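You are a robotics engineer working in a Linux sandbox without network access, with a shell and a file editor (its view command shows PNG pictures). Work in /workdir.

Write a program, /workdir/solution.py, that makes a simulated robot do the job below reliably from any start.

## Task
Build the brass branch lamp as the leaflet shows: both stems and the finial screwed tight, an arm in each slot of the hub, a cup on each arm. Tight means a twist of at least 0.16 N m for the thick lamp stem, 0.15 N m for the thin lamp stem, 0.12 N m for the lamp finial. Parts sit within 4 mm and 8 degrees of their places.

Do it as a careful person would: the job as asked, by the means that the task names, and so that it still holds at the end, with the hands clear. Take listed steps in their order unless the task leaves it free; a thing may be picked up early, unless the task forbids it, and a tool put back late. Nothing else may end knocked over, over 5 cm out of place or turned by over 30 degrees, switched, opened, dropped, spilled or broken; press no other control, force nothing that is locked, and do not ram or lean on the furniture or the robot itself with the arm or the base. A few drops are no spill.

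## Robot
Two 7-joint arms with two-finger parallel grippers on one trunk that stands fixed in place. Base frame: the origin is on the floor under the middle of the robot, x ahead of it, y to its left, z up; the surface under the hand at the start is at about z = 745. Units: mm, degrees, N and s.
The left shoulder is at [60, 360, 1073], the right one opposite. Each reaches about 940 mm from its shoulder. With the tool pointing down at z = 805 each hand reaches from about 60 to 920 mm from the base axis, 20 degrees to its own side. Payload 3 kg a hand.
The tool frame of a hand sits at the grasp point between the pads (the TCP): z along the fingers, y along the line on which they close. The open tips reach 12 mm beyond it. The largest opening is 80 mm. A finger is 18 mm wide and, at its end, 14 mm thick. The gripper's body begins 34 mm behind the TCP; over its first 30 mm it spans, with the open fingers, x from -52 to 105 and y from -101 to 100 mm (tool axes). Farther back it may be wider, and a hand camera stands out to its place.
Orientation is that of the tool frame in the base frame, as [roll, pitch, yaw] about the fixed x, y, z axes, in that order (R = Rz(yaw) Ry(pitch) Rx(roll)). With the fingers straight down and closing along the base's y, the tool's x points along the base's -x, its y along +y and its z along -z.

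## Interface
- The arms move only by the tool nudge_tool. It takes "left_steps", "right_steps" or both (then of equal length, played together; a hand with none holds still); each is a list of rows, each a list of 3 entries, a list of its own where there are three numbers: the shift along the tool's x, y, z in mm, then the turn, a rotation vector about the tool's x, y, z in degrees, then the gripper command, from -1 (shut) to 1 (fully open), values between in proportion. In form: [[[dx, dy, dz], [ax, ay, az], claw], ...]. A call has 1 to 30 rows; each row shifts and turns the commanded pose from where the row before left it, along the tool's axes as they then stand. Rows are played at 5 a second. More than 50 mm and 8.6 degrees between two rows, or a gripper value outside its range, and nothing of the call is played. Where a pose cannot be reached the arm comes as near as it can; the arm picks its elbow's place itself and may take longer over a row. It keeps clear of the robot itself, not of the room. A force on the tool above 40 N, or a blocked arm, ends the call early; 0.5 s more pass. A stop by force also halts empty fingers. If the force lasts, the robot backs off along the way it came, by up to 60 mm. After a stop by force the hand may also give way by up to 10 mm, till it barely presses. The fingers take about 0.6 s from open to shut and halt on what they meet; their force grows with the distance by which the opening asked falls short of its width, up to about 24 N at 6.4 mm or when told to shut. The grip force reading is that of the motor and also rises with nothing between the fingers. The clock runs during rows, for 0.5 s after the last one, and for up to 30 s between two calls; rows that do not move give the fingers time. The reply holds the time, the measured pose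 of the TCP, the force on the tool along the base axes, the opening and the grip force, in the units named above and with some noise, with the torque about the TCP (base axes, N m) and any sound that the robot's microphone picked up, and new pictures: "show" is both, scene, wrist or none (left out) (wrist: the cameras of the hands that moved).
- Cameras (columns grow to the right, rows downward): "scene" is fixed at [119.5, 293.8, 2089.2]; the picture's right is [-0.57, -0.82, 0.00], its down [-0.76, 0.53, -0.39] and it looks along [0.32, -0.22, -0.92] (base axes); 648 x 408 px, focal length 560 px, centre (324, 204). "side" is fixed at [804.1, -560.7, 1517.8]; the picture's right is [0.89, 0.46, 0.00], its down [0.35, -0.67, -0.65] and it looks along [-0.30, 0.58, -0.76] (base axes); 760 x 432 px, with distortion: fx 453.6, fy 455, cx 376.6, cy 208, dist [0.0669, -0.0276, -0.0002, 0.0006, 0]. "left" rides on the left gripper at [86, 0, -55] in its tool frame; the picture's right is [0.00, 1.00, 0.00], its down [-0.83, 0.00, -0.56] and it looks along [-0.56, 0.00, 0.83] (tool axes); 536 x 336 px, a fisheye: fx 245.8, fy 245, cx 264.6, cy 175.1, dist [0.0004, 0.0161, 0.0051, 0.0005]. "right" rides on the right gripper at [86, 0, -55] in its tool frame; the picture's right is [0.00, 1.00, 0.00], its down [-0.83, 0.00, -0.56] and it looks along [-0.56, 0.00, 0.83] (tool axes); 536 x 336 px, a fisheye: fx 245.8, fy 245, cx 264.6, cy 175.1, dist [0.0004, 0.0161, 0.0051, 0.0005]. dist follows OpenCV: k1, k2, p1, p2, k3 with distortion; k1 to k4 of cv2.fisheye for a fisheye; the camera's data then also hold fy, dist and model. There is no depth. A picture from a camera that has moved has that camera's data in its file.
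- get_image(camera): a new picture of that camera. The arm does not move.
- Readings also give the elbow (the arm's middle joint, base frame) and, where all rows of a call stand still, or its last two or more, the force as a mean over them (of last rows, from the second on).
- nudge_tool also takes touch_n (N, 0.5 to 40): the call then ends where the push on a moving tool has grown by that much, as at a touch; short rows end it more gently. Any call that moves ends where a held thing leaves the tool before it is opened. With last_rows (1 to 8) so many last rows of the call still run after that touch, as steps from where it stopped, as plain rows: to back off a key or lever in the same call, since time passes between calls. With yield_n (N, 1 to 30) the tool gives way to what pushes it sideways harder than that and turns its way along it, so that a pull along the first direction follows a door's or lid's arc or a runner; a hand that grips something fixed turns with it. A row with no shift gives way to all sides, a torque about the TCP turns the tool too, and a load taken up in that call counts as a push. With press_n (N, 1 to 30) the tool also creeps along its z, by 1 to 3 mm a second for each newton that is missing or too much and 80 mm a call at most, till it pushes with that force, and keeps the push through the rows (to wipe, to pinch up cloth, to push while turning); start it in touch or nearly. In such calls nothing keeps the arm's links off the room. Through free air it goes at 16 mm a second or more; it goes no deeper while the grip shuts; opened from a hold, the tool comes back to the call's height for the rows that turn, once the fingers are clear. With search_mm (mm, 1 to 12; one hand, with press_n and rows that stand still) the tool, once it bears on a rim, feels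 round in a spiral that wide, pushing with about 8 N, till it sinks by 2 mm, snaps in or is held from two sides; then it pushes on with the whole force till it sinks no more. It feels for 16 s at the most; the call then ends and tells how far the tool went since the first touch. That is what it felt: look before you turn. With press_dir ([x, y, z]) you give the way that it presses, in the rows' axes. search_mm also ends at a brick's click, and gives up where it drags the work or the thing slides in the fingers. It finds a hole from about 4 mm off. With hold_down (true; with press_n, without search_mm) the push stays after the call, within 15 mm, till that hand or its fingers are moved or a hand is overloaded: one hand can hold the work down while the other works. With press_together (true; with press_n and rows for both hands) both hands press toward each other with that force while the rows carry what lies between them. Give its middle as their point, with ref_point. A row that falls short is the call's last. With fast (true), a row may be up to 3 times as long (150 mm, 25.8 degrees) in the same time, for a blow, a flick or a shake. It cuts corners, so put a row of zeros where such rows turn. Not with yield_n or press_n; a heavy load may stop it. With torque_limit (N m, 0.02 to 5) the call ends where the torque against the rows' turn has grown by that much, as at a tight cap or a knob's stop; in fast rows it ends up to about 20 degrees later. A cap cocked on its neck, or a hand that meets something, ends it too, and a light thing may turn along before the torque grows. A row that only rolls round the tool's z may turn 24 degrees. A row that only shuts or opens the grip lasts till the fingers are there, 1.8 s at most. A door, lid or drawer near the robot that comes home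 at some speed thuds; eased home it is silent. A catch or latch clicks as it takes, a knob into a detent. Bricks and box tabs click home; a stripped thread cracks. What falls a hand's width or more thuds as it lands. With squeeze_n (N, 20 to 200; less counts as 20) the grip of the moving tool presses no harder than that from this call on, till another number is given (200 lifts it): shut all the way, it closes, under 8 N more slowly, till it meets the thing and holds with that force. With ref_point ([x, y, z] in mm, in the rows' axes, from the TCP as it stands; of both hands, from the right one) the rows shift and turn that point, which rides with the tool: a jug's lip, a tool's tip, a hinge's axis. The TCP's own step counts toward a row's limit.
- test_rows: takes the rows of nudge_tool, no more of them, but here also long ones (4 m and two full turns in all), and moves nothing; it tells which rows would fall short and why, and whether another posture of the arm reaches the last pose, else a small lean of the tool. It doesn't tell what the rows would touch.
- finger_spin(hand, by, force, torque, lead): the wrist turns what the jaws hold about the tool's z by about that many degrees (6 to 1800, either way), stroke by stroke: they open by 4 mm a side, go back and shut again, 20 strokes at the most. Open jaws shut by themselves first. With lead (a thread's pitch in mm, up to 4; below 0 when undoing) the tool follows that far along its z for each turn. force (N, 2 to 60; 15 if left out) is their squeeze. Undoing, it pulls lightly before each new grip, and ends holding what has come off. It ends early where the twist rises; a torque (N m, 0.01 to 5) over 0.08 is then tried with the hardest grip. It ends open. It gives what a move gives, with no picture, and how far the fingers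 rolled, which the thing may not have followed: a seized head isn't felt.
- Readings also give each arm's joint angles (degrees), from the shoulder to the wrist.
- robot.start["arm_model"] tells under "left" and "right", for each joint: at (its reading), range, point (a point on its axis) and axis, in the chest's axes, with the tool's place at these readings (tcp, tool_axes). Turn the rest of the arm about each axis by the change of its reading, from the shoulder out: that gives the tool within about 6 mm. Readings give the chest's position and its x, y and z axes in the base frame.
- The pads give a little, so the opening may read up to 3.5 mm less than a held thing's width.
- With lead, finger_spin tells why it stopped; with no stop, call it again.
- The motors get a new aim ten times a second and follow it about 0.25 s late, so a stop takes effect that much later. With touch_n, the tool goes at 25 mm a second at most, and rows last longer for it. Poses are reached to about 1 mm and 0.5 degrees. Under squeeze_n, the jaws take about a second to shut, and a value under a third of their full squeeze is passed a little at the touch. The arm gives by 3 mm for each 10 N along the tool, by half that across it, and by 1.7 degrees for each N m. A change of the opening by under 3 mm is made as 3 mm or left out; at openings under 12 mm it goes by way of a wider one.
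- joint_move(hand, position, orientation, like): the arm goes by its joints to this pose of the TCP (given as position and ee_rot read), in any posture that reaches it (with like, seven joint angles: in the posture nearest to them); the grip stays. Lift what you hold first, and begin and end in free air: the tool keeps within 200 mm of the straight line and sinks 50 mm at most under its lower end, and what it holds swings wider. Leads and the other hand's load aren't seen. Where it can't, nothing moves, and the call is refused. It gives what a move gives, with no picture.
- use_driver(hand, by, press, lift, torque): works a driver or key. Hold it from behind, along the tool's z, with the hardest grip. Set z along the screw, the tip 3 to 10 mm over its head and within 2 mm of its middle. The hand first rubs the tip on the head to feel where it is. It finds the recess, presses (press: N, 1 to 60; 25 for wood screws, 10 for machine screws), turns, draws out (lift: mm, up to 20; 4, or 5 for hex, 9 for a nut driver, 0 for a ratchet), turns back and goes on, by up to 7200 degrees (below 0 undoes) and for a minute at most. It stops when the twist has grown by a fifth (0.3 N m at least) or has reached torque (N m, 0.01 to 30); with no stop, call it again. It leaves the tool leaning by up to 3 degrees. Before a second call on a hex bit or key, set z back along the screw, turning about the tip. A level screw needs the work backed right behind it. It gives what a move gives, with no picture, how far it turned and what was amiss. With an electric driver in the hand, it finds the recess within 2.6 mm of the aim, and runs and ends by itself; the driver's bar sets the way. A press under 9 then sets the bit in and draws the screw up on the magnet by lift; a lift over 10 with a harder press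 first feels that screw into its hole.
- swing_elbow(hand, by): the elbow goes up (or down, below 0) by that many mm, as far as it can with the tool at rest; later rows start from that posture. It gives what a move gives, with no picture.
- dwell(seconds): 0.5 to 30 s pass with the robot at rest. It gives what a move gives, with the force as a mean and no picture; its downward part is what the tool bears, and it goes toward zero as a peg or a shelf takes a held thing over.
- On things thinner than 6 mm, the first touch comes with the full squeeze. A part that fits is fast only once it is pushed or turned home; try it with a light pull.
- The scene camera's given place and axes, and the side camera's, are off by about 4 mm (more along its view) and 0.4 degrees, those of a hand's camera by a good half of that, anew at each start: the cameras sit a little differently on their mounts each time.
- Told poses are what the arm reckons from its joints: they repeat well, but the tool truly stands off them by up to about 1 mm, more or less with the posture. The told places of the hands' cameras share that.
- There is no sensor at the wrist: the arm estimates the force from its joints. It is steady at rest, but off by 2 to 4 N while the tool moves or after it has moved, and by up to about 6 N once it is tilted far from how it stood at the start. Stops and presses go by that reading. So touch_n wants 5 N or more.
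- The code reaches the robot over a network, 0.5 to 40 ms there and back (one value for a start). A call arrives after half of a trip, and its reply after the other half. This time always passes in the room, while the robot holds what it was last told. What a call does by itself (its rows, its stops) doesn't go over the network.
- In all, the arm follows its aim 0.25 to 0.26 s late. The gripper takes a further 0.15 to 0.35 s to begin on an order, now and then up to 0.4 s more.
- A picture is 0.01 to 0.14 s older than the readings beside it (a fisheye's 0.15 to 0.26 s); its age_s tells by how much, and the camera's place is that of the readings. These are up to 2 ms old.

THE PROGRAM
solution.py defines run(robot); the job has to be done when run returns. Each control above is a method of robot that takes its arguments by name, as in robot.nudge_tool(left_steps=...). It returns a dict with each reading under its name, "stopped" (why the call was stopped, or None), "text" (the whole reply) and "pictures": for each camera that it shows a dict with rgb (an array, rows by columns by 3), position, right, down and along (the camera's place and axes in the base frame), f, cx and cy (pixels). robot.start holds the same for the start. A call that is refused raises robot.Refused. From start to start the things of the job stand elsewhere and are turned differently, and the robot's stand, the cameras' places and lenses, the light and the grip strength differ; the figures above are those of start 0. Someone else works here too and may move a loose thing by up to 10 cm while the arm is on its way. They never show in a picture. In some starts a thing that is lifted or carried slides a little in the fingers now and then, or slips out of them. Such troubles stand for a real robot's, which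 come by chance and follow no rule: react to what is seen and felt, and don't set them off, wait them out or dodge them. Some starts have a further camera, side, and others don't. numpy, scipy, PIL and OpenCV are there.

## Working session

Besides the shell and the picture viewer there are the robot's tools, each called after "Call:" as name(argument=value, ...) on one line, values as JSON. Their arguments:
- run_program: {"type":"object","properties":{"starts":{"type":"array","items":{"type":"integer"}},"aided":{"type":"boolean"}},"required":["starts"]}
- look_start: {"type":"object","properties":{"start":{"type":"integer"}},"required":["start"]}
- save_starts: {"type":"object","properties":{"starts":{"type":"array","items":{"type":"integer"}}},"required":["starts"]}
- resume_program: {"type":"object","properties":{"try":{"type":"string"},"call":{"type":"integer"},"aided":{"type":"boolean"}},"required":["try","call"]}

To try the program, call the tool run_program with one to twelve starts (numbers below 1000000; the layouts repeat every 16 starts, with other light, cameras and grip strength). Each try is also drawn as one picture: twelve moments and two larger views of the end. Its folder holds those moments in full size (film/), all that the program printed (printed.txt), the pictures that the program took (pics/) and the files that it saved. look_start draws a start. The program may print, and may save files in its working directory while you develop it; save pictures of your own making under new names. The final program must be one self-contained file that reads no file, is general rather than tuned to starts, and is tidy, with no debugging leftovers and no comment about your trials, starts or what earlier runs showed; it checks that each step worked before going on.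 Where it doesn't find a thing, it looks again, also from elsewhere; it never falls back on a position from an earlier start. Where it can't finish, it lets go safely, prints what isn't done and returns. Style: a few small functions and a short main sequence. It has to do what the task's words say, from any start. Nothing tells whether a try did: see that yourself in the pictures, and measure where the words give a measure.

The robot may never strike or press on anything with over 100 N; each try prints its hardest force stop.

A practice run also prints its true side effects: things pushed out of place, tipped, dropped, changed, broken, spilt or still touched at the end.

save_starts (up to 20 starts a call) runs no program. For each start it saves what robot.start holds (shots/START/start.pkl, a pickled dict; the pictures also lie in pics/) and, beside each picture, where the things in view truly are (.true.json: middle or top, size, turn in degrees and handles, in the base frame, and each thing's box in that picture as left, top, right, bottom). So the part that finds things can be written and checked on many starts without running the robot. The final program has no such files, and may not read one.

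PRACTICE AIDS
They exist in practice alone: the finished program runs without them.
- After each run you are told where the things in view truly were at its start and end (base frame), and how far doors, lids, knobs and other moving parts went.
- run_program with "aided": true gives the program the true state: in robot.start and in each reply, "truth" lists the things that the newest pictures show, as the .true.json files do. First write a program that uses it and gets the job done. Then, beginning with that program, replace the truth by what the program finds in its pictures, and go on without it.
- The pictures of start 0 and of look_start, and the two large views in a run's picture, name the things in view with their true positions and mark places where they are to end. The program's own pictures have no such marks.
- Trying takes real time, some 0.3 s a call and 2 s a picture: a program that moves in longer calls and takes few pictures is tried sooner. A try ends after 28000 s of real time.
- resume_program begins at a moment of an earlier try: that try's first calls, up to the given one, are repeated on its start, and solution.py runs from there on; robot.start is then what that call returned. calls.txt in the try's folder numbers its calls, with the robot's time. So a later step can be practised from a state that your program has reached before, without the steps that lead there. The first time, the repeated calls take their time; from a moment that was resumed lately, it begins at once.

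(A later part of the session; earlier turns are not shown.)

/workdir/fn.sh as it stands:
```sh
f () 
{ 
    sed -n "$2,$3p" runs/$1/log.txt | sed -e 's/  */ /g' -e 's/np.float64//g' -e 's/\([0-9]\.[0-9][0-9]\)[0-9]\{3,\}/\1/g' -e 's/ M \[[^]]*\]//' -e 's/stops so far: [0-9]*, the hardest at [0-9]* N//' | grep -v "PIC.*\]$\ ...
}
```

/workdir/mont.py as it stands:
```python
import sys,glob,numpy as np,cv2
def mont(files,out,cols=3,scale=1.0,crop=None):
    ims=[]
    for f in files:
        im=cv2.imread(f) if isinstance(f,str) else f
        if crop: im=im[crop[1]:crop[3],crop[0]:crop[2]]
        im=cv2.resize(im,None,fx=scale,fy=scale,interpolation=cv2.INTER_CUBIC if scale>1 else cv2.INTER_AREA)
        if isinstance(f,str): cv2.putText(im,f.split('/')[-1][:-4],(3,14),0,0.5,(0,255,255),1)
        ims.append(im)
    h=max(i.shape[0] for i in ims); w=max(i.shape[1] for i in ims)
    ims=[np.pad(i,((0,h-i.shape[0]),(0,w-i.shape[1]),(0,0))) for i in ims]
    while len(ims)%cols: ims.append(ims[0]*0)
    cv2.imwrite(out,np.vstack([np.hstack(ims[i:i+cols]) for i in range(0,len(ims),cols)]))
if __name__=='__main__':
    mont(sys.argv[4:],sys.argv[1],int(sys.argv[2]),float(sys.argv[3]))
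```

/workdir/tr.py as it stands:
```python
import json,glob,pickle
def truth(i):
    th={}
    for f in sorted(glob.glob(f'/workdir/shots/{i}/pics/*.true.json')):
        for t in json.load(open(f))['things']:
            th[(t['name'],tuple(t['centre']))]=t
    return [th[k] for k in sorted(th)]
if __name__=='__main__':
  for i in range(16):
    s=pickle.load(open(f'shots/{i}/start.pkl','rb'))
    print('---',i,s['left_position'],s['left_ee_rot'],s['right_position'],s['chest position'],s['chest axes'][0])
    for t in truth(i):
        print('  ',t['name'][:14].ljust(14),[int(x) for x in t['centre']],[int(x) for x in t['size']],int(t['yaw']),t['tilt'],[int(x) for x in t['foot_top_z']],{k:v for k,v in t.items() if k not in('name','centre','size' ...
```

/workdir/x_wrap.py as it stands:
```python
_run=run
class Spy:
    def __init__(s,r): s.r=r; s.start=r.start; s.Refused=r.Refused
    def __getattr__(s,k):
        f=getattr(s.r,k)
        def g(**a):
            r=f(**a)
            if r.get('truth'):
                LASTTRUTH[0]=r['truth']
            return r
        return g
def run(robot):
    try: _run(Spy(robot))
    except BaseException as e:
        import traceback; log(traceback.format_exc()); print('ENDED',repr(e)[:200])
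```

```bash
cd /workdir && cat src/j_carry* src/k_fit*
```

```text
# ---------------------------------------------------------------- taking and passing parts

def close_on(hand, part, hold):
    """Shuts the fingers on a part; tells whether they hold it as meant."""
    hand.grip(0)
    if hand.width > part.shape.widths[hold] + 2:   # a part that lies askew needs time to turn
        hand.play(still=5)
    log("  width", hand.width, "nominal", part.shape.widths[hold])  #DEV
    return abs(hand.width - part.shape.widths[hold]) < 2.5 + 0.05 * hand.width


def take(hand, part, hold, ideal):
    """Records a part in the hand, squared by the pads; ideal is where the tool would be for an exact grasp."""
    off = inverse(ideal) @ hand.pose
    grasp = part.shape.grasps[hold] @ shift(off[0, 3], 0, off[2, 3]) @ turn(Y, rotation_vector(off)[1])
    part.put(hand.pose @ inverse(grasp), hand)
    hand.part, hand.hold = part, hold


def check_hold(hand, views):
    """Measures how the part sits in the fingers; tells whether it was made out."""
    part = hand.part
    if hand.empty:
        raise Trouble(f"the {part.shape.name} has slipped out")
    alone = all(view.hand is hand for view in views)   # its own camera judges distance badly, and tells only of a clear slide
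    result = locate(part.shape, part.pose, views, [1 if alone else 2, 0.6, 2.5, 2, 4, 1.5], hand.pose)
    if result.support < 0.6:
        slid = locate(part.shape, part.pose, views, [4, 0.6, 5, 3, 14, 3], hand.pose)
        result = slid if slid.support > 0.6 and slid.merit > result.merit + 15 else result
    change = inverse(hand.pose) @ result.pose @ inverse(part.pose) @ hand.pose  #DEV
    log("  hold", part.shape.name, "support %.2f" % result.support, result.merit, "change", change[:3, 3], rotation_vector(change))  #DEV
    if result.support > 0.45 and not (alone and np.less(gap(result.pose @ hand.grasp, hand.pose), (5, 12)).all()):
        part.put(result.pose, hand)
    tru(part)  #DEV
    return result.support > 0.45


def release(hand):
    """Opens the fingers where they are; returns the part that they held."""
    part, hand.part = hand.part, None
    if part:
        part.put(part.pose)
    if hand.opening < 1:
        hand.grip(hand.width + 2 * PLAY)
    return part


def let_go(hand):
    release(hand)
    hand.move(hand.aim @ BACK[2])


def pick(bench, choice, least=None):
    """Looks at the chosen part from close by, adjusts the grasp to it and lifts it; returns the hand."""
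    hand, part, shape = choice.hand, choice.part, choice.part.shape
    log("pick", shape.name, hand.name, "hold", choice.hold, "cost %.1f" % choice.cost, brief(part.pose))  #DEV
    park(bench, hand.other)
    for _ in range(3):
        travel(bench, hand, choice.tool @ BACK[2], choice.joints)
        result = locate(shape, part.pose, [hand.look()], FLAT)
        log("  see support %.2f" % result.support, "moved", gap(result.pose, part.pose))  #DEV
        part.put(result.pose)
        tru(part)  #DEV
        choice = result.support > 0.55 and (best_pick(bench, [hand], [part], PLAIN, least, choice)
                                            or best_pick(bench, [hand], [part], STRAINED, least, choice))
        if not choice:
            raise Trouble(f"the {shape.name} is not where it was")
        if np.less(gap(hand.pose, choice.tool @ BACK[2]), (20, 20)).all():
            break
    width = shape.widths[choice.hold]
    hand.opening = min(width + 2 * PLAY, 80)
    hand.move(choice.tool @ BACK[1], 12)
    low = bench.tip_height(choice.tool[None], np.array([width]))[0] < 1.5
    short = hand.feel(choice.tool @ shift(z=1.5 * low), 3)
    log("  short %.1f" % short, "low", low)  #DEV
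    if short > 4.5 or not close_on(hand, part, choice.hold):
        bench.missed.append(choice.tool)
        let_go(hand)
        raise Trouble(f"the {shape.name} was not gripped")
    bench.loose.remove(part)
    take(hand, part, choice.hold, part.pose @ choice.turn @ shape.grasps[choice.hold])
    hand.move(LIFT @ hand.aim, 12)
    check_hold(hand, [hand.look()])
    return hand


def meeting(bench, giver, least):
    """The best way for the other hand to take a part over: its grasp, and both hands' poses and joint angles."""
    taker, shape = giver.other, giver.part.shape
    places = meeting_places(bench, shape)
    after = crowding(shape, giver.grasp, giver.width) + least[taker]
    first, giving = bench.rate(giver, (places @ giver.grasp)[:, None] @ BACK[[2, 0]], giver.width, giver.part)
    first += giver.effort(giving[:, 1])
    places, first, giving = (column[np.argsort(first)[:40]] for column in (places, first, giving[:, 1]))
    options = []
    for index in np.argsort(after, None)[:6]:
        turned, hold = np.unravel_index(index, after.shape)
        grasp = shape.turns[turned] @ shape.grasps[hold]
        second, taking = bench.rate(taker, (places @ grasp)[:, None] @ BACK[[0, 2]], shape.widths[hold], giver.part)
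        cost = first + second + after[turned, hold] + taker.effort(taking[:, 1])
        options += [(cost[i], hold, grasp, places[i], giving[i], taking[i]) for i in np.flatnonzero(np.isfinite(cost))]
    for cost, hold, grasp, place, giving, taking in sorted(options, key=lambda option: option[0]):
        arms = ball_room(taker.chain.links(taking), giver.balls(giving)).min()
        if min(arms, ball_room(giver.chain.links(giving[None]), taker.balls(taking[0]))[0]) > 10:
            log("handover", giver.name, "to hold", hold, "cost %.1f" % cost, brief(place))  #DEV
            return hold, grasp, place, giving, taking[1]


def hand_over(bench, giver, hold, grasp, place, giving, taking):
    """Passes a part to the other hand, unless it is seen to have slid to where that grasp has no room."""
    taker, part = giver.other, giver.part
    park(bench, taker)
    travel(bench, giver, place @ giver.grasp, giving)
    travel(bench, taker, part.pose @ grasp @ BACK[2], taking)
    if not check_hold(giver, [giver.look(), taker.look()]):
        raise Trouble(f"the {part.shape.name} is not seen in the fingers")
    turned = gap(part.shape.turns @ part.shape.grasps[hold], grasp)[1].argmin()
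    if np.isinf(crowding(part.shape, giver.grasp, giver.width, 0)[turned, hold]) or gap(part.pose, place)[1] > 20:
        return
    taker.opening = min(part.shape.widths[hold] + 2 * PLAY, 80)
    taker.move(part.pose @ grasp @ shift(z=-45), 8)
    if taker.feel(part.pose @ grasp) > 3 or not close_on(taker, part, hold):
        let_go(taker)
        raise Trouble(f"the {part.shape.name} was not handed over")
    ideal = part.pose @ grasp
    release(giver)
    take(taker, part, hold, ideal)
    giver.move(giver.aim @ BACK[2])
    check_hold(taker, [giver.look(), taker.look()])


def resting_poses(hand):
    """How the held part may be set down on the origin, and at what cost; as a last resort it is left to topple."""
    shape = hand.part.shape
    rests = [min(rest @ shape.turns, key=lambda turned: (turned @ hand.grasp)[2, 2]) for rest in shape.rests]
    for rest, cost in [(rest, 0) for rest in rests] + [(DOWN @ hand.part.offset, 60)]:
        rest = shift(*-apply(rest, shape.middle)[:2], -apply(rest, shape.cloud)[:, 2].min()) @ rest
        fall = max(0, -2 - apply(rest @ hand.grasp, finger_points(hand.width, FINGER_CORNERS))[:, 2].min())
        if (rest @ hand.grasp)[2, 2] < -0.6:
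            yield shift(z=fall) @ rest, cost + 3 * fall + 3 * (rest @ hand.grasp)[2, 2]


def put_down(bench, hand, taker=None):
    """Sets the held part down in a free spot of the board; with a taker, in one where that hand can pick it up."""
    part, shape = hand.part, hand.part.shape
    spots = np.array([(x, y) for x in range(-110, 111, 22) for y in range(-350, 351, 25)]) + bench.board
    free = np.minimum(cKDTree(bench.obstacles(part)[:, :2]).query(spots)[0], norm(spots - bench.lamp[0].pose[:2, 3]) - 125)
    free = np.minimum(free - norm(shape.cloud - shape.middle).max(), 25)
    spots = spots[np.argsort(norm(spots - (400, 0 if taker else hand.pose[1, 3])) - 20 * free)[:16]]
    rests, costs = map(np.array, zip(*resting_poses(hand)))
    places = (shift(*spots.T, BOARD)[:, None, None] @ yaws(45)[:, None] @ rests).reshape(-1, 4, 4)
    tools = places @ hand.grasp
    cost, joints = bench.rate(hand, np.stack([tools @ BACK[2], tools, shift(z=40) @ tools], 1), hand.width, part)
    if taker:
        cost += np.minimum(bench.rate(taker, (places @ shape.grasps[0])[:, None] @ BACK, shape.widths[0], part)[0], 50)
    best = np.argmin(cost + np.resize(costs, len(cost)))
    if np.isinf(cost[best]):
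        raise Trouble(f"there is no place for the {shape.name}")
    log("put down", brief(places[best]), cost[best], costs[best % len(costs)])  #DEV
    park(bench, hand.other)
    travel(bench, hand, shift(z=40) @ tools[best], joints[best, 2])
    hand.feel(shift(z=-2) @ tools[best], 3)
    part.put(places[best])
    bench.loose.append(part)
    let_go(hand)


def fetch(bench, shape, goal):
    """Gets a part into a hand, and into a grasp, that can seat it at the goal."""
    direct, least = prospects(bench, shape, goal)
    log("fetch", shape.name, brief(goal), "direct", [cost[shape.seating] for cost in direct.values()])  #DEV
    for _ in range(10):
        hand = next((hand for hand in bench.hands if hand.part), None)
        if not hand:
            choice = next_pick(bench, shape, least)
            hand = pick(bench, choice, least if choice.part.shape is shape else None)
        if hand.part.shape is not shape:
            put_down(bench, hand)
            continue
        now = np.inf
        if shape.seating[hand.hold] and hand.grasp[2, 2] < (-0.98 if shape.thread else 0):
            now = seating_ways(bench, hand, shape, goal, hand.grasp[None], hand.width)[0][0]
        passed = (passes(bench, shape)[hand][hand.hold] + least[hand.other]).min()
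        relayed = relay_cost(shape, direct)[hand.hold]
        if now <= min(passed, relayed) + 2 and np.isfinite(now):
            return hand
        way = passed < relayed and meeting(bench, hand, least)
        if way:
            hand_over(bench, hand, *way)
        else:
            put_down(bench, hand, min(direct, key=lambda other: direct[other].min()))
    raise Trouble(f"no hand can seat the {shape.name}")


# ---------------------------------------------------------------- looking at the lamp

def fit_lamp(bench, views, doubt, pivot):
    """The fit of the lamp as a whole."""
    foot = bench.lamp[0]
    outline = Outline([apply(inverse(foot.pose) @ part.pose, piece) for part in bench.lamp for piece in part.shape.pieces])
    result = locate(outline, foot.pose, views, doubt, pivot)
    log("  lamp", views[0].hand.name, "support %.2f" % result.support, result.merit, "moved", (result.pose - foot.pose)[:3, 3], "to", result.pose[:2, 3])  #DEV
    return result


def find_lamp(bench, views):
    """Corrects where the lamp stands."""
    result = views and fit_lamp(bench, views, [4, 4, 0.01, 0.01, 0.01, 0.01], bench.lamp[0].pose)
    if not result or result.support < 0.4:
        raise Trouble("the lamp is not seen where it was")
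    bench.lamp[0].put(result.pose)


def aligned(bench, view):
    """A view, corrected by the lamp in it: the arms reckon their places a little differently, and the lamp may give."""
    result = fit_lamp(bench, [view], [2, 2, 1, 0.15, 0.15, 0.15], view.frame)
    if result.support > 0.4:
        view.told = bench.lamp[0].pose @ inverse(result.pose) @ view.told
    return view


def find_slots(bench, views):
    """Corrects how the hub is turned, by its slots and by the arms in them, which have some play."""
    arms, marks = [place for place in bench.places if place.shape is ARM], copy(SLOTS)
    marks.outlines = [Outline([apply(arm.offset, piece) for piece in ARM.pieces]) if arm in bench.lamp else Outline([slot], True)
                      for arm, slot in zip(arms, SLOTS.pieces)]
    hub = arms[0].carrier
    fits = [fit(marks, hub.pose @ turn(Z, yaw), views, [0.3, 0.3, 0.05, 0.01, 0.01, 6], hub.pose) for yaw in range(-32, 33, 8)]
    best = max(fits, key=lambda result: result.merit)
    log("  slots", [(round(f.support, 2), round(rotation_vector(inverse(hub.pose) @ f.pose)[2], 1)) for f in fits])  #DEV
    if best.support < 0.25:
        raise Trouble("the hub's slots are not seen")
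    yaw = rotation_vector(inverse(hub.pose) @ best.pose)[2]
    if abs(yaw) > 2 * any(arm in bench.lamp for arm in arms):
        hub.put(hub.pose @ turn(Z, yaw), hub.carrier)
    tru(hub)  #DEV


def height_over(part, goal):
    return apply(part.pose - goal, part.shape.tip)[2]


def on_lamp(shape, goal, views, height=0):
    """The fit of a part at its place on the lamp; it is first sought so high above that place."""
    doubt = [0.4, 0.4, 3, 0.7, 1.5, 1.5] if shape is ARM else [0.4, 0.4, 3, 1.5, 1.5, 8]
    guess = shift(z=np.clip(height, 0, shape.entry)) @ goal
    result = locate(shape, guess, views, doubt, guess @ shift(*shape.tip))
    off = inverse(goal) @ result.pose  #DEV
    log("  seated?", shape.name, "support %.2f" % result.support, result.merit, off[:3, 3], rotation_vector(off))  #DEV
    tru(Part(shape, result.pose))  #DEV
    return result


def sits(result, goal):
    off = inverse(goal) @ result.pose
    return result.support > 0.45 and -4.5 < off[2, 3] < 3 and off[2, 2] > 0.993


def sight_costs(target, tools, obstacles, spare):
    """What distance and hindrances cost the camera at these poses; what is within spare of the target does not hinder."""
    rays = (tools @ MOUNT)[:, :3, 3] - target
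    beams = as_balls(target + (rays / norm(rays)[:, None])[:, None] * np.arange(spare, 150, 9)[:, None])
    return norm(rays) / 60 + np.clip(12 - ball_room(beams, np.vstack(obstacles)), 0, None) / 2


def look_at_lamp(bench):
    """Looks at the lamp from both sides."""
    views = []
    for hand, heading in zip(bench.hands, (-60, 60)):
        eye = apply(bench.lamp[0].pose @ turn(Z, heading), (-165, 0, 255))
        views += peek_from(bench, hand, eye, heading, 42)
    find_lamp(bench, views)
    return views


def look_closely(bench, place):
    """Looks at a place on the lamp with each hand, from close by."""
    target = apply(place.pose, place.shape.middle)
    tools = sights(target, range(0, 360, 20), (25, 40, 55), (150, 190, 240))
    costs = sight_costs(target, tools, [as_balls(part.cloud[::2]) for part in bench.lamp if part not in (place, place.carrier)], 30)
    costs += 4 * (place.shape is ARM) * ((tools @ MOUNT)[:, :3, 2] @ place.pose[:3, 0]) ** 2
    return [aligned(bench, view) for hand in bench.hands for view in peek(bench, hand, tools, costs)]


def watch(bench, hand, way, joints):
    """Brings the other hand to where its camera sees from the side what this one seats; returns that view in a list."""
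    watcher, tip = hand.other, apply(way[1] @ hand.part.offset, hand.part.shape.tip)
    if watcher.width < 75:
        watcher.grip(80)
    tools = sights(tip, range(0, 360, 15), (10, 20, 30), (160, 190, 220, 260), (-5, 10, 24))
    tools = tools[tools[:, 2, 2] < -0.62]
    rays = (tools @ MOUNT)[:, :3, 3] - tip
    rays /= norm(rays)[:, None]
    costs = sight_costs(tip, tools, [hand_balls(way[1], hand.width), *(as_balls(part.cloud[::2]) for part in bench.lamp)], 15)
    costs += 4 * rays[:, 2] + 5 * (rays @ way[1, :3, 0]) ** 2
    body = [as_balls(apply(tool, BODY_SKIN[::5]), 20) for tool in way]
    return peek(bench, watcher, tools, costs, np.vstack([*body, *hand.chain.links(joints), hand.balls()]) + [0, 0, 0, 12])


# ---------------------------------------------------------------- seating parts

SWEEP = np.array([(x, y * way, 0) for x, way in ((0, 1), (0.6, -1), (-0.6, 1)) for y in (1, 0, -1)] + [(0, 0, 0)])


def rocked(shape, place, angle):
    """A part's pose, turned about its tip so that the outer end of an arm comes up."""
    return place @ shift(*shape.tip) @ turn(Y, -angle) @ shift(*-shape.tip)


def insert(hand, goal, look, radius):
    """Aims the held part and feels for the way onto its carrier; tells whether it has gone in."""
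    part, shape = hand.part, hand.part.shape
    aim = rocked(shape, goal, 2 * (shape is ARM))   # an arm jams if its outer end hangs down
    hand.move(aim @ shift(4 * (shape is ARM), 0, shape.entry + HOVER) @ hand.grasp, 15)
    if not (check_hold(hand, look()) or check_hold(hand, look(own=True))):
        return False
    hand.aim = between(hand.aim, hand.pose, 0.5)
    hand.go(shift(z=shape.entry + 2) @ aim @ hand.grasp)
    target = shift(z=max(shape.entry - 6, shape.thread - 0.5)) @ aim @ hand.grasp
    short = hand.feel(target, 2)
    if short > 1.2:
        hand.play(shift(*(radius * SWEEP @ goal[:3, :3].T + max(short - 1.5, 0) * Z).T) @ target)
        hand.feel(target, 2)
    log("  short %.1f, then at %.1f" % (short, height_over(part, goal)))  #DEV
    check_hold(hand, look())
    log("  tip off", apply(inverse(goal) @ part.pose, shape.tip) - shape.tip, "entry", shape.entry)  #DEV
    return height_over(part, goal) < shape.entry - (0.4 if shape.thread else 3)


def press_home(hand, goal):
    """Pushes a part that has gone in the rest of the way down, and rocks it where it jams."""
    part = hand.part
    for _ in range(3 if part.shape is ARM else 1):
        if hand.feel(shift(z=-max(height_over(part, goal), 0) - 1) @ hand.aim, 2, 9) < 2:
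            break
        hand.go(rocked(part.shape, part.pose, 2.5) @ hand.grasp)
    log("  pressed to %.1f" % height_over(part, goal))  #DEV


def settle(bench, hand, goal, eyes):
    """Presses the held part home and lets go, and grips it again while it is seen to stay high; tells whether it sits."""
    part = hand.part
    for attempt in range(3):
        press_home(hand, goal)
        release(hand)
        result = on_lamp(part.shape, goal, [aligned(bench, eye.look()) for eye in eyes], height_over(part, goal))
        if sits(result, goal):
            return True
        if attempt == 2 or result.support < 0.45 or not close_on(hand, part, hand.hold):
            return False
        hand.part = part
        part.put(result.pose, hand)
        hand.go(rocked(part.shape, part.pose, 3 * (part.shape is ARM)) @ hand.grasp)


def snug(hand):
    """A last twist with the full grip."""
    opening = hand.opening
    hand.grip(0)
    hand.play(hand.aim @ turn(Z, np.arange(3, 13, 3)), torque_limit=0.4)
    loaded = hand.torque[2]  #DEV
    hand.grip(opening)
    log("  TWIST %.2f" % (loaded - hand.torque[2]))  #DEV


def screw(bench, hand, goal):
    """Screws the held part down its stud; tells whether, after some turns, the twist rose above what it needs."""
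    part, turned = release(hand), 0
    park(bench, hand.other)
    heading = np.degrees(np.arctan2(hand.pose[1, 1], hand.pose[0, 1])) - 90
    hand.move(pose(position=(*goal[:2, 3], hand.pose[2, 3])) @ turn(Z, heading) @ DOWN)
    for margin in (1.5, 1.5, 1.5, 1.25, 1.1):   # a weak grip slips before the larger margin is reached
        reply = hand.read(hand.robot.finger_spin(hand=hand.name, by=1440, force=15, torque=margin * part.shape.twist, lead=1.25))
        hand.aim, hand.opening = hand.pose, float(hand.width)
        turned += abs(reply["fingers rolled"])
        if "rose to the torque" in reply["text"] and turned > 600:
            snug(hand)
            return True
        if "hold nothing" in reply["text"]:
            hand.grip(part.shape.widths[0] + 2 * PLAY)
            break
    return False


def seat(bench, hand, place):
    """Seats the held part in its place, under the eye of the other hand, and lets go of it."""
    shape = place.shape
    _, (goal,), (way,), (joints,) = seating_ways(bench, hand, shape, place.pose, hand.grasp[None], hand.width)
    place.put(goal, place.carrier)
    log("seat", shape.name, hand.name, brief(goal))  #DEV
    park(bench, hand.other)
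    travel(bench, hand, way[0], joints[0])
    views = [hand.look()]
    find_lamp(bench, views)
    check_hold(hand, views)
    side = [aligned(bench, view) for view in watch(bench, hand, way, joints)]
    if not check_hold(hand, views + side) or gap(goal @ hand.grasp, way[2])[1] > 12:
        raise Trouble(f"the {shape.name} has slid in the fingers")
    goal = (on_lamp(ARM, place.carrier.pose, views + side) if shape is CUP else place.carrier).pose @ place.offset

    def look(own=shape is CUP):   # from the side, a finger hides most of a cup
        return [aligned(bench, hand.other.look()) for _ in side] + ([hand.look()] if own or not side else [])

    try:
        if not any(insert(hand, goal, look, radius) for radius in (1.5, 2.2, 1.2)):
            raise Trouble(f"the {shape.name} does not go in")
    except Trouble:
        hand.feel(shift(z=(way[1] - hand.pose)[2, 3]) @ hand.aim, 5, 15)
        hand.feel(way[0], 10, 12)
        raise
    seated = screw(bench, hand, goal) if shape.thread else settle(bench, hand, goal, bench.hands if side else [hand])
    if seated:
        bench.lamp.append(place)
    let_go(hand)
    if not seated:
        raise Trouble(f"the {shape.name} does not sit right")
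```

```bash
cd /workdir && cat src/l_main* && cat build.py x_few.py && for s in 3 4 5 7; do echo == $s; grep -n "TROUBLE\|UNEXPECTED\|TWIST" runs/029_start$s/log.txt | cut -c1-200; done
```

```text
# ---------------------------------------------------------------- the job

def free_hands(bench):
    """Backs the hands away from whatever they are close to, and sets down what they hold."""
    for hand in bench.hands:
        hand.play(still=2)
        if hand.empty:
            release(hand)
        balls = np.vstack([bench.obstacles(hand.part), hand.other.balls()])
        if hand.pose[2, 3] < BOARD + 40 or hand_room(hand.pose[None], hand.width, balls)[0] < 12:
            hand.feel(LIFT @ hand.aim if hand.part else hand.aim @ BACK[2], 10, 12)
    for hand in bench.hands:
        if hand.part:
            put_down(bench, hand)


def find_strays(bench):
    """Looks for missing parts on the lamp itself, at the places that they were meant for."""
    views = []
    for place in bench.vacant():
        if bench.missing(place.shape) and (place.carrier in bench.lamp or place.shape is CUP and len(bench.lamp) > len(COLUMN)):
            views = views or look_at_lamp(bench)
            result = on_lamp(place.shape, place.pose, views)
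            if sits(result, place.pose) and result.support > 0.55 and place.carrier in bench.lamp:
                bench.lamp.append(place)
                bench.slack += [place] * bool(place.shape.thread)
                continue
            result = max((locate(place.shape, shift(z=up) @ place.pose, views, ASKEW) for up in (4, place.shape.entry)),
                         key=lambda result: result.merit)
            if result.support > 0.55:
                bench.loose.append(Part(place.shape, result.pose))


def look_round(bench):
    """Finds the parts; while any is missing, looks again from elsewhere."""
    for aside in (0, 70, -70):
        survey(bench, aside)
        if bench.lamp:
            find_strays(bench)
        if not any(bench.missing(shape) for shape in KIT):
            return
    if not bench.lamp:
        raise Trouble("the foot is not found")


def draw_near(bench, hand):
    """Slides the lamp by its thick stem toward the robot, if its far side would be out of reach."""
    foot = bench.lamp[0]
    moves = np.array([(-x, y, 0) for x in range(0, 46, 15) for y in (-20, 0, 20) if np.hypot(x, y) < 48])
    others = cKDTree(np.vstack([part.cloud for part in bench.loose] + [BLOCKS[:, :3] + (*bench.board, 0)])[:, :2])
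    ends = foot.pose[:2, 3] + moves[:, :2]
    room = others.query(ends)[0]
    move = moves[np.argmin(np.maximum(ends[:, 0], 650) + norm(moves) / 20 - np.minimum(room, 110) / 3 + 99 * (room < 74))]
    log("draw near", move)  #DEV
    if move[0]:
        hand.feel(hand.aim @ inverse(BACK[2]), 10)
        hand.grip(0)
        hand.move(shift(*move) @ hand.aim, 5)
        foot.put(shift(*move) @ foot.pose)
        let_go(hand)


def turn_hub(bench, hub):
    """Chooses the turn of the hub at which the hands reach its slots most easily."""
    turns = hub.pose @ turn(Z, np.arange(0, 72, 6))
    tools = shift(z=30) @ turns[:, None, None] @ IN_SLOTS[:, None] @ ARM.grasps[1:3]
    awkward = np.min([hand.chain.reach(tools.reshape(-1, 4, 4))[1] for hand in bench.hands], 0)
    cost = np.minimum(awkward.reshape(tools.shape[:3]).min(2), 20).sum(1)
    log("hub turn", cost)  #DEV
    hub.put(turns[np.argmin(cost + np.roll(cost, 1) + np.roll(cost, -1))], hub.carrier)


def mount(bench, place):
    hand = fetch(bench, place.shape, place.pose)
    seat(bench, hand, place)
    return hand


def build_column(bench):
    for place in bench.vacant():
        if place.shape is HUB:
            turn_hub(bench, place)
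        if place.shape in COLUMN:
            hand = mount(bench, place)
            if place.shape is THICK:
                draw_near(bench, hand)
            checkpoint(bench)  #DEV


def build_branches(bench):
    """Mounts the arms from the farthest to the nearest, then the cups from left to right."""
    find_slots(bench, look_at_lamp(bench))
    for shape, axis in ((ARM, 0), (CUP, 1)):
        for place in sorted(bench.vacant(), key=lambda place: -place.pose[axis, 3]):
            if place.shape is shape:
                mount(bench, place)
                checkpoint(bench)  #DEV


def inspect(bench):
    """Looks over the arms and cups once more; one that does not sit right no longer counts as mounted."""
    views = look_at_lamp(bench)
    for part in [part for part in bench.lamp if part.shape in (ARM, CUP)]:
        if not (sits(on_lamp(part.shape, part.pose, views), part.pose)
                or sits(on_lamp(part.shape, part.pose, look_closely(bench, part)), part.pose)):
            bench.lamp = [other for other in bench.lamp if part not in (other, other.carrier)]
            raise Trouble(f"one {part.shape.name} no longer sits right")


def build(bench):
    """Builds on from what stands; after trouble it looks round anew, as long as that leads further."""
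    progress = []
    while len(progress) < 16 and progress.count(len(bench.lamp)) < 5:
        try:
            free_hands(bench)
            look_round(bench)
            build_column(bench)
            build_branches(bench)
            inspect(bench)
            return True
        except Exception as trouble:
            print("Setback:", trouble)
            log("UNEXPECTED", __import__("traceback").format_exc()) if not isinstance(trouble, Trouble) else None  #DEV
            log("TROUBLE", trouble)  #DEV
            on_trouble(bench)  #DEV
            progress.append(len(bench.lamp))
    return False


def clear_away(bench):
    """Empties and parks the hands; what cannot be set down in a chosen spot is lowered where it is."""
    with suppress(Exception):
        free_hands(bench)
    for hand in bench.hands:
        try:
            if hand.part:
                hand.feel(shift(z=TABLE - hand.pose[2, 3]) @ hand.aim)
                let_go(hand)
            park(bench, hand)
        except Exception as trouble:
            print(f"Not done: the {hand.name} hand is not parked, as", trouble)


def run(robot):
    warnings.simplefilter("ignore")
    bench = Bench(robot)
    inspected = build(bench)
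    clear_away(bench)
    faults = [f"{place.shape.name} missing" for place in bench.vacant()] + [f"{place.shape.name} may not be tight" for place in bench.slack]
    if faults or not inspected:
        print("Not done:", "; ".join(faults) or "the last check")
    else:
        print("The lamp is built.")
"""python3 build.py dev|final [extra.py]  -> solution.py"""
import glob,sys,re
mode=sys.argv[1]
files=sorted(glob.glob('/workdir/src/*.py'))
if mode=='final':
    text=''.join(l for f in files for l in open(f) if '#DEV' not in l)
else:
    text=open(files[0]).read()+open('/workdir/devlog.py').read()+''.join(open(f).read() for f in files[1:])
    for f in sys.argv[2:]+['/workdir/x_wrap.py']: text+='\n'+open(f).read()
compile(text,'solution.py','exec')
open('/workdir/solution.py','w').write(text); print(len(text.split('\n')),'lines')
_N=[0]
def on_trouble(bench):
    _N[0]+=1
    if _N[0]>7: raise SystemExit('too many troubles')
== 3
155:  TWIST -0.20
220:TROUBLE the hub does not sit right
371:  TWIST 0.11
533:  TWIST -0.16
1160:TROUBLE the cup is not where it was
1306:TROUBLE the cup is not where it was
1521:TROUBLE the cup has slipped out
== 4
87:TROUBLE the thick stem has slipped out
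151:TROUBLE the thick stem is not where it was
286:  TWIST -0.22
348:TROUBLE the hub does not sit right
474:  TWIST -0.19
612:  TWIST 0.28
834:TROUBLE the arm has slipped out
1156:TROUBLE the arm is not where it was
1238:TROUBLE the arm is not where it was
== 5
147:  TWIST -0.20
292:  TWIST -0.22
433:  TWIST 0.25
742:TROUBLE the arm has slipped out
1219:TROUBLE the cup is not where it was
== 7
170:  TWIST 0.26
322:  TWIST 0.12
464:  TWIST 0.19
497:TROUBLE the arm was not gripped
959:TROUBLE the arm was not gripped
1305:TROUBLE the right arm was stopped on its way
```

```bash
cd /workdir && . ./fn.sh; f 029_start3 170 260; echo ======; f 029_start4 320 385
```

```text
 #78 l t216.8 [641.1 -60.2 794.4] [-179.9, 0.2, 144.0] F [ 0.3 -0.1 3. ] w 73.5 0.0 q [36 50 0 84 0 46 0] 
 #79 l t219.1 [641. -60.9 768.7] [-179.9, 0.2, 144.0] F [0. 2. 1.9] w 73.5 0.0 q [36 54 0 83 0 44 0] 
 short 0.7 low False
 #80 l t220.8 [640.9 -61. 768.9] [-179.9, 0.2, 144.0] F [-1.5 1. 3.2] w 59.7 31.9 q [36 54 0 83 0 44 0] 
 width 59.7 nominal 60
 #81 l t222.1 [640.9 -60.8 803.8] [-179.9, 0.1, 144.0] F [-0.8 1.8 -2.5] w 59.7 32.7 q [36 50 0 84 0 46 0] 
 hold hub support 0.85 233 change [-1.9 0.2 0.4] [-0.1 0.1 0.1]
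 hub [641.4 -61.2 788. ] yaw -36.0 tilt 0.3 | middle-truth [ 0.3 -0.1 -0.2] true yaw -90.0 tilt 0
seat hub left [590.5 79. 845. ] yaw 180.0 tilt 0.0
 #83 l t223.9 [640.2 -59.7 853.3] [-179.9, 0.1, 144.0] F [-0.1 1.1 -3.3] w 59.7 31.5 q [36 44 0 85 0 50 0] 
 #84 l t228.3 [590.9 139.2 941.3] [179.9, 0.0, 0.1] F [ 0.2 1.3 -2.3] w 59.7 32.0 q [ 20 14 3 121 -1 45 -157] 
 lamp left support 0.95 209 moved [-0.8 -0.4 -0. ] to [589.6 78.5]
 hold hub support 0.79 193 change [-1.8 0.3 0.5] [-0.3 -0. 0. ]
 hub [590.4 139.2 925.5] yaw -179.9 tilt 0.2 | middle-truth [-0.6 0.2 0.3] true yaw 126.0 tilt 0
 #86 r t230.1 [ 487.1 -420.6 1070.2] [-179.8, -0.1, -174.9] F [0.9 0.4 0.4] w 80.0 0.2 q [ -8 -20 0 140 0 60 -13] 
 peek right rating 1.3 cost 7.5 eye [ 771.5 -102.1 925.1] tilt 36
 #87 r t235.1 [699.8 -29.8 931. ] [179.5, 36.0, -45.1] F [1.5 0.9 1.2] w 80.0 0.0 q [ 17 52 4 62 29 85 -123] 
 lamp right support 0.77 137 moved [ 0.5 1.7 -0.6] to [590.2 80.3]
 hold hub support 0.79 224 change [-1.4 0.3 0.3] [-0.4 0.1 -0. ]
 hub [589. 138.8 925.2] yaw -179.9 tilt 0.5 | middle-truth [-2. -0.1 0.1] true yaw 126.0 tilt 0
 #89 l t237.5 [591.8 78.4 895.6] [-179.4, -0.3, -0.3] F [-0.8 -0.1 -0.6] w 59.7 31.6 q [ 26 22 2 116 -2 42 -151] 
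 lamp right support 0.77 133 moved [ 0.3 1.3 -0.8] to [589.9 79.9]
 hold hub support 0.64 30 change [ 0. -0. 1.4] [-1.9 5.9 0.1]
 hub [591.7 77.7 878. ] yaw 179.7 tilt 6.4 | middle-truth [-1.5 0. -1.2] true yaw 126.0 tilt 1
 #91 l t239.1 [591.7 78.4 894. ] [-177.6, 6.0, 0.1] F [ 0.3 -0.3 -3.1] w 59.7 32.1 q [ 25 25 3 110 0 51 -152] 
 #92 l t240.4 [591.6 78.6 885.8] [-177.6, 5.9, 0.2] F [ 0.2 1.5 -1.9] w 59.7 31.9 q [ 25 26 3 110 -1 50 -152] 
 short 0.7, then at 23.3
 lamp right support 0.79 134 moved [ 0.5 1.4 -0.6] to [590.2 79.9]
 hold hub support 0.51 13 change [ 0.3 -0. 2.5] [-2.4 6.7 0.3]
 hub [591.7 77.8 865.7] yaw 179.9 tilt 7.1 | middle-truth [-0.6 -0.7 -4.5] true yaw 126.0 tilt 6
 tip off [-2. 0.7 20.7] entry 30
 #94 l t243.2 [591.3 78.6 879.4] [-177.7, 5.8, 0.2] F [-1.4 2.5 0. ] w 59.7 31.8 q [ 25 26 3 111 -1 49 -152] stopped in row 7 (left hand): the force on the tool changed by as much 
 #95 l t244.6 [591.3 78.4 879.3] [-177.7, 5.8, 0.2] F [-0.7 1.7 -0.6] w 59.7 31.9 q [ 25 26 3 111 -1 49 -152] stopped in row 4 (left hand): the force on the tool changed by as much 
 #96 l t245.3 [591.5 78.3 879.5] [-177.7, 7.8, 0.1] F [-5.7 3.5 -0.6] w 59.7 32.2 q [ 24 27 3 109 0 52 -153] 
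 pressed to 14.4
 #97 l t247.1 [591.5 78.3 879.7] [-177.7, 7.7, 0.1] F [-1.1 1.9 1.8] w 73.7 0.0 q [ 24 27 3 109 0 52 -153] 
 lamp left support 0.82 188 moved [ 0.2 0.3 -0.1] to [589.8 78.8]
 lamp right support 0.78 124 moved [-0. 1.9 -1.3] to [589.6 80.4]
 seated? hub support 0.40 -67 [-0.1 0.1 1.9] [-0.1 -2.4 -0.3]
 hub [589.7 78.4 846.9] yaw 179.7 tilt 2.4 | middle-truth [-0.8 -0.6 1.7] true yaw 126.0 tilt 0
 #100 l t250.1 [601.4 76.8 938.8] [-177.8, 8.2, 0.1] F [0.8 1.5 1.2] w 73.7 0.1 q [ 24 24 4 105 0 60 -153] 
TROUBLE the hub does not sit right
 #101 l t251.1 [601.4 76.6 938.4] [-177.8, 8.2, 0.1] F [0.9 1.3 1.1] w 73.7 0.1 q [ 24 24 4 105 0 60 -153] 
 #102 r t252.0 [699.4 -30.1 930.8] [-179.9, 36.0, -44.9] F [2.1 1.7 1.2] w 80.0 0.0 q [ 17 51 4 63 29 84 -124] 
 peek left rating 0.2 cost 0.0 eye [460.5 188.9 985. ] tilt 19
 #103 r t254.9 [ 486.3 -420.1 1070.6] [-179.9, 0.1, -64.7] F [1.8 1.5 0.6] w 80.0 0.1 q [ -8 -20 0 140 0 60 -124] 
 #104 l t259.6 [524.2 189.1 905.4] [-179.9, -18.8, -179.8] F [-0.1 0.3 1.2] w 73.7 0.0 q [ 21 14 -3 124 8 60 14] 
 peek left rating 0.2 cost 0.0 eye [530.5 188.9 985. ] tilt 2
 #106 l t261.3 [614.6 188.8 926.7] [-180.0, -2.1, -179.9] F [-0.8 0.8 2.2] w 73.7 0.1 q [ 18 17 -1 118 1 47 16] 
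 peek left rating 0.1 cost 0.0 eye [530.5 388.9 985. ] tilt 2
 #108 l t263.5 [614. 389.3 927.4] [-179.9, -2.0, -179.9] F [1. 0. 2.3] w 73.7 0.1 q [ -2 13 -1 124 0 45 -3] 
 peek left rating 0.1 cost 0.0 eye [460.5 388.9 985. ] tilt 19
 #110 l t265.3 [523.8 388.7 905.1] [-179.8, -18.6, -179.9] F [ 0.7 -0.2 2.1] w 73.7 0.0 q [ -2 10 -1 130 -1 59 -3] 
 peek right rating 0.2 cost 0.0 eye [460.5 -31.1 985. ] tilt 19
 #112 l t267.6 [ 486.8 419.7 1070.7] [-179.9, 0.1, -174.7] F [ 1.1 -0.3 2.4] w 73.7 0.0 q [ -8 -20 0 140 0 60 -3] 
 #113 r t271.8 [524.3 -31. 905.1] [179.8, -18.9, 180.0] F [1.7 1.7 0.7] w 80.0 0.1 q [ 33 24 0 109 12 64 26] 
 peek right rating 0.2 cost 0.0 eye [530.5 -31.1 985. ] tilt 2
 #115 r t273.7 [615.1 -30.9 926.7] [179.9, -2.0, 179.9] F [2.6 1.2 0. ] w 80.0 0.0 q [ 30 27 0 103 1 52 30] 
 peek right rating 0.1 cost 0.0 eye [ 530.5 -231.1 985. ] tilt 2
 #117 r t275.6 [ 614.6 -231.8 927.6] [179.7, -1.9, 179.9] F [ 1.2 3. -0.7] w 80.0 0.1 q [ 13 15 0 121 1 46 12] 
 peek right rating 0.1 cost 0.0 eye [ 460.5 -231.1 985. ] tilt 19
 #119 r t277.4 [ 523.3 -231.1 904.7] [179.9, -18.8, -180.0] F [1.9 2.4 0.7] w 80.0 0.0 q [ 12 12 2 127 5 59 11] 
board [570.5 78.9]
 survey foot [590.1 78.5 753. ] yaw 0.0 tilt 0.0 | middle-truth [ 0.1 -0.5 0.5] true yaw -90.0 tilt 0
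======
 lamp right support 0.76 128 moved [-0.3 1. -0.3] to [590.1 80.2]
 hold hub support 0.72 174 change [-0.4 0.1 0.4] [-0.1 0.3 -0.5]
 hub [590.3 138.9 924.4] yaw -179.2 tilt 0.4 | middle-truth [-0.8 -0.1 -0.8] true yaw 127.0 tilt 0
 #135 l t310.9 [589.9 79. 895.8] [-179.9, 0.2, -0.7] F [-0.3 1.5 -5. ] w 59.7 37.0 q [ 24 22 4 116 -2 42 -151] 
 lamp right support 0.76 125 moved [-0.4 1.1 -0.3] to [590.1 80.2]
 hold hub support 0.67 33 change [ 0.2 -0.1 0.8] [-1.8 6.4 0.1]
 hub [591.5 78.5 879.1] yaw 179.9 tilt 6.4 | middle-truth [-0.7 -0.2 -1.1] true yaw 126.0 tilt 0
 #137 l t312.4 [590.8 78.6 893.7] [-178.1, 6.7, -0.7] F [-0.2 1.2 -3.3] w 59.7 37.2 q [ 26 25 2 110 0 52 -154] 
 #138 l t313.7 [591.2 78.7 885.1] [-178.0, 6.6, -0.6] F [-1. 0.6 -3.4] w 59.7 37.2 q [ 26 26 2 110 0 51 -153] 
 short 1.0, then at 23.3
 lamp right support 0.78 127 moved [-0.6 1.1 -0.5] to [589.8 80.3]
 hold hub support 0.54 17 change [-0.1 0. 3.3] [-3. 7.1 0.3]
 hub [592.5 77.9 865.2] yaw 179.7 tilt 7.4 | middle-truth [-0.8 -0.5 -5.1] true yaw 126.0 tilt 7
 tip off [-2.1 1.2 20.2] entry 30
 #140 l t316.8 [590.9 78.6 879.1] [-178.1, 6.5, -0.6] F [ 0.7 0.3 -2.1] w 59.7 37.0 q [ 25 27 2 110 0 50 -153] stopped in row 7 (left hand): the force on the tool changed by as much 
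 #141 l t318.1 [590.9 78.5 879.1] [-178.1, 6.5, -0.6] F [ 0.9 0.4 -2.4] w 59.7 36.6 q [ 25 27 2 110 0 50 -153] stopped in row 4 (left hand): the force on the tool changed by as much 
 #142 l t318.8 [591.1 78.6 879.3] [-178.2, 8.5, -0.6] F [-2. 0.9 -0.9] w 59.7 36.9 q [ 25 27 3 109 1 52 -154] 
 pressed to 14.3
 #143 l t319.7 [591.2 78.6 879.4] [-178.4, 9.0, -0.6] F [ 1. -1.1 1.2] w 73.8 0.2 q [ 24 28 3 108 2 53 -154] 
 lamp left support 0.82 190 moved [ 0. -0.6 -0.1] to [590.5 78.6]
 lamp right support 0.78 118 moved [-0.6 1.4 -0.6] to [589.9 80.5]
 seated? hub support 0.22 -182 [-0.3 -0. 6.2] [-1.2 0.9 29.8]
 hub [590.7 79.2 851.2] yaw -150.2 tilt 1.5 | middle-truth [-0.4 -0.1 6. ] true yaw 126.0 tilt 0
 #146 l t322.6 [600.5 76.6 938.3] [-178.4, 9.0, -0.6] F [ 1.8 1. -0.6] w 73.8 0.0 q [ 24 24 4 105 1 60 -154] 
TROUBLE the hub does not sit right
 #147 l t323.5 [600.5 76.6 938.3] [-178.4, 9.0, -0.6] F [ 1.4 0.8 -0.2] w 73.8 0.0 q [ 24 24 4 105 1 60 -154] 
 #148 r t324.4 [700.1 -30. 931.4] [-180.0, 36.1, -45.0] F [ 0.2 1.6 -0.2] w 79.5 0.1 q [ 17 51 2 62 30 85 -124] 
 peek left rating 0.2 cost 0.0 eye [460.9 188.5 985. ] tilt 19
 #149 r t328.1 [ 486.9 -419.9 1071. ] [-179.8, 0.1, -64.2] F [ 0.7 0.8 -0.2] w 79.5 0.1 q [ -8 -20 0 140 0 60 -124] 
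 #150 l t332.8 [524.6 188.6 904.9] [-180.0, -19.2, 179.8] F [ 2.3 -0.9 -0.3] w 73.8 0.1 q [ 20 14 -2 124 7 60 14] 
 peek left rating 0.2 cost 0.0 eye [530.9 188.5 985. ] tilt 2
 #152 l t334.5 [615. 188.5 927.1] [179.9, -2.2, -179.8] F [ 0.2 -0.3 -0.7] w 73.8 0.0 q [ 17 17 0 118 1 47 17] 
 peek left rating 0.1 cost 0.0 eye [530.9 388.5 985. ] tilt 2
 #154 l t337.3 [615.1 387.9 926.7] [179.9, -2.1, -179.9] F [0.8 0.3 0.3] w 73.8 0.1 q [ -2 13 -1 124 0 45 -3] 
 peek left rating 0.1 cost 0.0 eye [460.9 388.5 985. ] tilt 19
 #156 l t339.8 [524.3 388.6 904.8] [-179.8, -19.0, -179.9] F [ 1.3 -1.3 -0.2] w 73.8 0.1 q [ -2 10 -1 129 -1 59 -3] 
 peek right rating 0.3 cost 0.0 eye [460.9 -31.5 985. ] tilt 19
 #158 l t342.1 [ 486.4 419.9 1070.7] [-179.9, 0.1, -174.7] F [ 2. 0.6 -1.2] w 73.8 0.1 q [ -7 -20 -1 140 0 60 -3] 
 #159 r t346.5 [525.1 -30.9 905.3] [-179.9, -18.9, -179.9] F [-0.4 0.4 0.1] w 79.5 0.0 q [ 32 24 0 109 11 64 26] 
 peek right rating 0.2 cost 0.0 eye [530.9 -31.5 985. ] tilt 2
 #161 r t349.0 [614.5 -31.9 927. ] [180.0, -1.9, -179.8] F [-0.3 0.5 0. ] w 79.5 0.1 q [ 30 26 0 103 1 52 30] 
 peek right rating 0.1 cost 0.0 eye [ 530.9 -231.5 985. ] tilt 2
 #163 r t351.1 [ 614.6 -231.7 927.3] [179.9, -1.9, -179.9] F [1.1 1.6 0.1] w 79.5 0.1 q [ 13 15 0 121 1 46 12] 
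 peek right rating 0.2 cost 0.0 eye [ 460.9 -231.5 985. ] tilt 19
 #165 r t352.9 [ 524.1 -231.8 905.3] [180.0, -18.6, -179.8] F [0.1 1.5 0.7] w 79.5 0.0 q [ 12 12 2 127 5 59 11] 
```

```bash
cd /workdir && cat t9.py devlog.py x_wrap.py dev.py | head -170
```

```text
from dev import *
import re
def rv(run,n,cams,w,other=None):
    f=glob.glob(f'runs/{run}/pics/{n:03d}_*.png')[0][:-4]; k=f.split('_')[-1]
    d=json.load(open(f+'.json')); d['rgb']=cv2.imread(f+'.png')[:,:,::-1].copy()
    T=pose(np.transpose([d[k] for k in ("right","down","along")]),d["position"])@inverse(MOUNT)
    return View(d,cams[k],[(T,hand_boxes(w))]+([(other[0],hand_boxes(other[1]))] if other else [])),T
def tool(p,e): return pose(Rotation.from_euler('xyz',e,degrees=True).as_matrix(),p)
def cams_of(f):
    st=pickle.load(open(f,'rb')); c={'left':Cam(),'right':Cam()}; c['left'].camera_error,c['right'].camera_error=st['cams']; return c,st
def picfile(run,n):
    return [f for f in sorted(glob.glob(f'runs/{run}/pics/*.png'),key=lambda f:int(os.path.basename(f).split('_')[0])) if not os.path.basename(f).startswith('000')][n-1]
def pv(run,n,cams,w,other=None):
    return rv(run,int(os.path.basename(picfile(run,n)).split('_')[0]),cams,w,other)
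np.set_printoptions(precision=1,suppress=True,linewidth=190)
import sys; LOG=sys.stdout if globals().get('LOGNAME')=='/dev/stdout' else open(globals().get('LOGNAME','log.txt'),'w')
CALLS=[0]; LASTTRUTH=[[]]
def log(*a): print(*a,file=LOG,flush=True)
def brief(T):
    return '%s yaw %.1f tilt %.1f'%(np.round(T[:3,3],1),np.degrees(np.arctan2(T[1,0],T[0,0])),np.degrees(np.arccos(np.clip(T[2,2],-1,1))))
def log_reply(h,r):
    if r is h.robot.start: return
    CALLS[0]+=1
    if r.get('truth'): LASTTRUTH[0]=r['truth']
    extra=[l for l in r['text'].split('\n') if not l.startswith(('left_','right_','chest','t:','stopped')) and 'joints allow' not in l and 'picture' not in l and not l.startswith('truth')]
    log('    #%d %s t%.1f'%(CALLS[0],h.name[0],r['t']),h.pose[:3,3],r[h.name+'_ee_rot'],'F',h.force,'M',r[h.name+'_wrist_torque'],'w',h.width,r[h.name+'_grasp_force'],'q',h.joints.round().astype(int),'PIC' if r.get('pictures') else '',(r['stopped'] or '')[:70],' | '.join(extra)[:300])
NPIC=[0]
def log_picture(h,p):
    CALLS[0]+=1; NPIC[0]+=1
    if p is None: return
    d=inverse(h.pose@MOUNT)@pose(np.transpose([p[x] for x in ("right","down","along")]),p["position"])
    log('    #%d %s PIC %d'%(CALLS[0],h.name[0],NPIC[0]),d[:3,3],np.round(10*rotation_vector(d)))
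def tru(part,tag=''):
    c=apply(part.pose,part.shape.middle); k=part.shape.name.split()[0]
    ts=[t for t in LASTTRUTH[0] if k in t['name'].replace('lamp ','').split()]
    t=min(ts,key=lambda t:norm(np.array(t['centre'])-c)) if ts else None
    log('  ',tag,part.shape.name,brief(part.pose),*(('| middle-truth',c-t['centre'],'true yaw',t['yaw'],'tilt',t['tilt']) if t else ()))
def log_bench(b):
    log('board',b.board)
    for p in b.lamp+b.loose: tru(p,'survey')
def checkpoint(b):
    import pickle
    names={id(p):i for i,p in enumerate(b.lamp)}
    st=dict(board=b.board,cams=[h.camera_error for h in b.hands],open=[h.opening for h in b.hands],loose=[(p.shape.name,p.pose) for p in b.loose],lamp=[(p.shape.name,p.offset,names.get(id(p.carrier))) for p in b.lamp],model=b.hands[0].robot.start['arm_model'])
    log('CHECKPOINT call',CALLS[0],'lamp',len(b.lamp))
    if globals().get('LOGNAME') is None: pickle.dump(st,open('state%d.pkl'%CALLS[0],'wb'))
def on_trouble(b): pass
_run=run
class Spy:
    def __init__(s,r): s.r=r; s.start=r.start; s.Refused=r.Refused
    def __getattr__(s,k):
        f=getattr(s.r,k)
        def g(**a):
            r=f(**a)
            if r.get('truth'):
                LASTTRUTH[0]=r['truth']
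            return r
        return g
def run(robot):
    try: _run(Spy(robot))
    except BaseException as e:
        import traceback; log(traceback.format_exc()); print('ENDED',repr(e)[:200])
import glob,json,pickle,sys,os
def source(last='z'):
    return ''.join(open(f).read() for f in sorted(glob.glob('/workdir/src/*.py')) if os.path.basename(f)[0]<=last)
exec(compile(source(os.environ.get('LAST','z')),'<src>','exec'))
LOGNAME=os.environ.get('LOGNAME_','/dev/stdout'); exec(open('/workdir/devlog.py').read())
from tr import truth
from mont import mont
np.set_printoptions(precision=2,suppress=True,linewidth=170)
class Cam:
    def __init__(s,e=None): s.camera_error=np.eye(4) if e is None else changed(np.array(e))
def loadview(f,cam,w=80):
    d=json.load(open(f+'.json')); d['rgb']=cv2.imread(f+'.png')[:,:,::-1].copy()
    T=pose(np.transpose([d[k] for k in ("right","down","along")]),d["position"])@inverse(MOUNT)
    v=View(d,cam,[(T,hand_boxes(w))]); v.name=f
    return v
def draw(v,items,s=3,roi=None,reach=3):
    im=cv2.resize((255*(np.clip(v.layers[...,2::-1],0,255)/255)**.7*(0.6+0.4*v.open[...,None])).astype('uint8'),None,fx=s,fy=s,interpolation=cv2.INTER_CUBIC)
    for sh,T in items:
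        if not measure(v,sh,T,reach)[0].size: continue
        px,n,e,w=measure.last
        for p,nn,ee,ww in zip(px,n,e,w):
            cv2.circle(im,tuple(np.rint((p+.5)*s-.5).astype(int)),1 if s>2 else 0,(255,255,0) if ww>0 and abs(ee)<1.3 else (0,0,255),-1)
    if roi is not None:
        c=np.rint(v.project(np.array(roi[0],float))*s).astype(int); h=roi[1]
        im=np.pad(im,((1000,1000),(1000,1000),(0,0)))[c[1]+1000-h:c[1]+1000+h,c[0]+1000-h:c[0]+1000+h]
    return im
def dataset(s):
    cams={'left':Cam(),'right':Cam()}
    vs={n:[loadview(f[:-4],cams[n]) for f in sorted(glob.glob(f'runs/010_start{s}/pics/0*_{n}.png'))[1:9]] for n in cams}
    b=[float(x) for x in open(f'runs/010_start{s}/printed.txt').readline().split()[-2:]]
    return cams,vs,np.array(b)
def tmatch(s,k,c):
    k=k.split()[0]
    ts=[t for t in truth(s%16) if k in t['name'].replace('lamp ','').split()]
    if not ts: return None
    return min(ts,key=lambda t:norm(np.array(t['centre'])-c))
```

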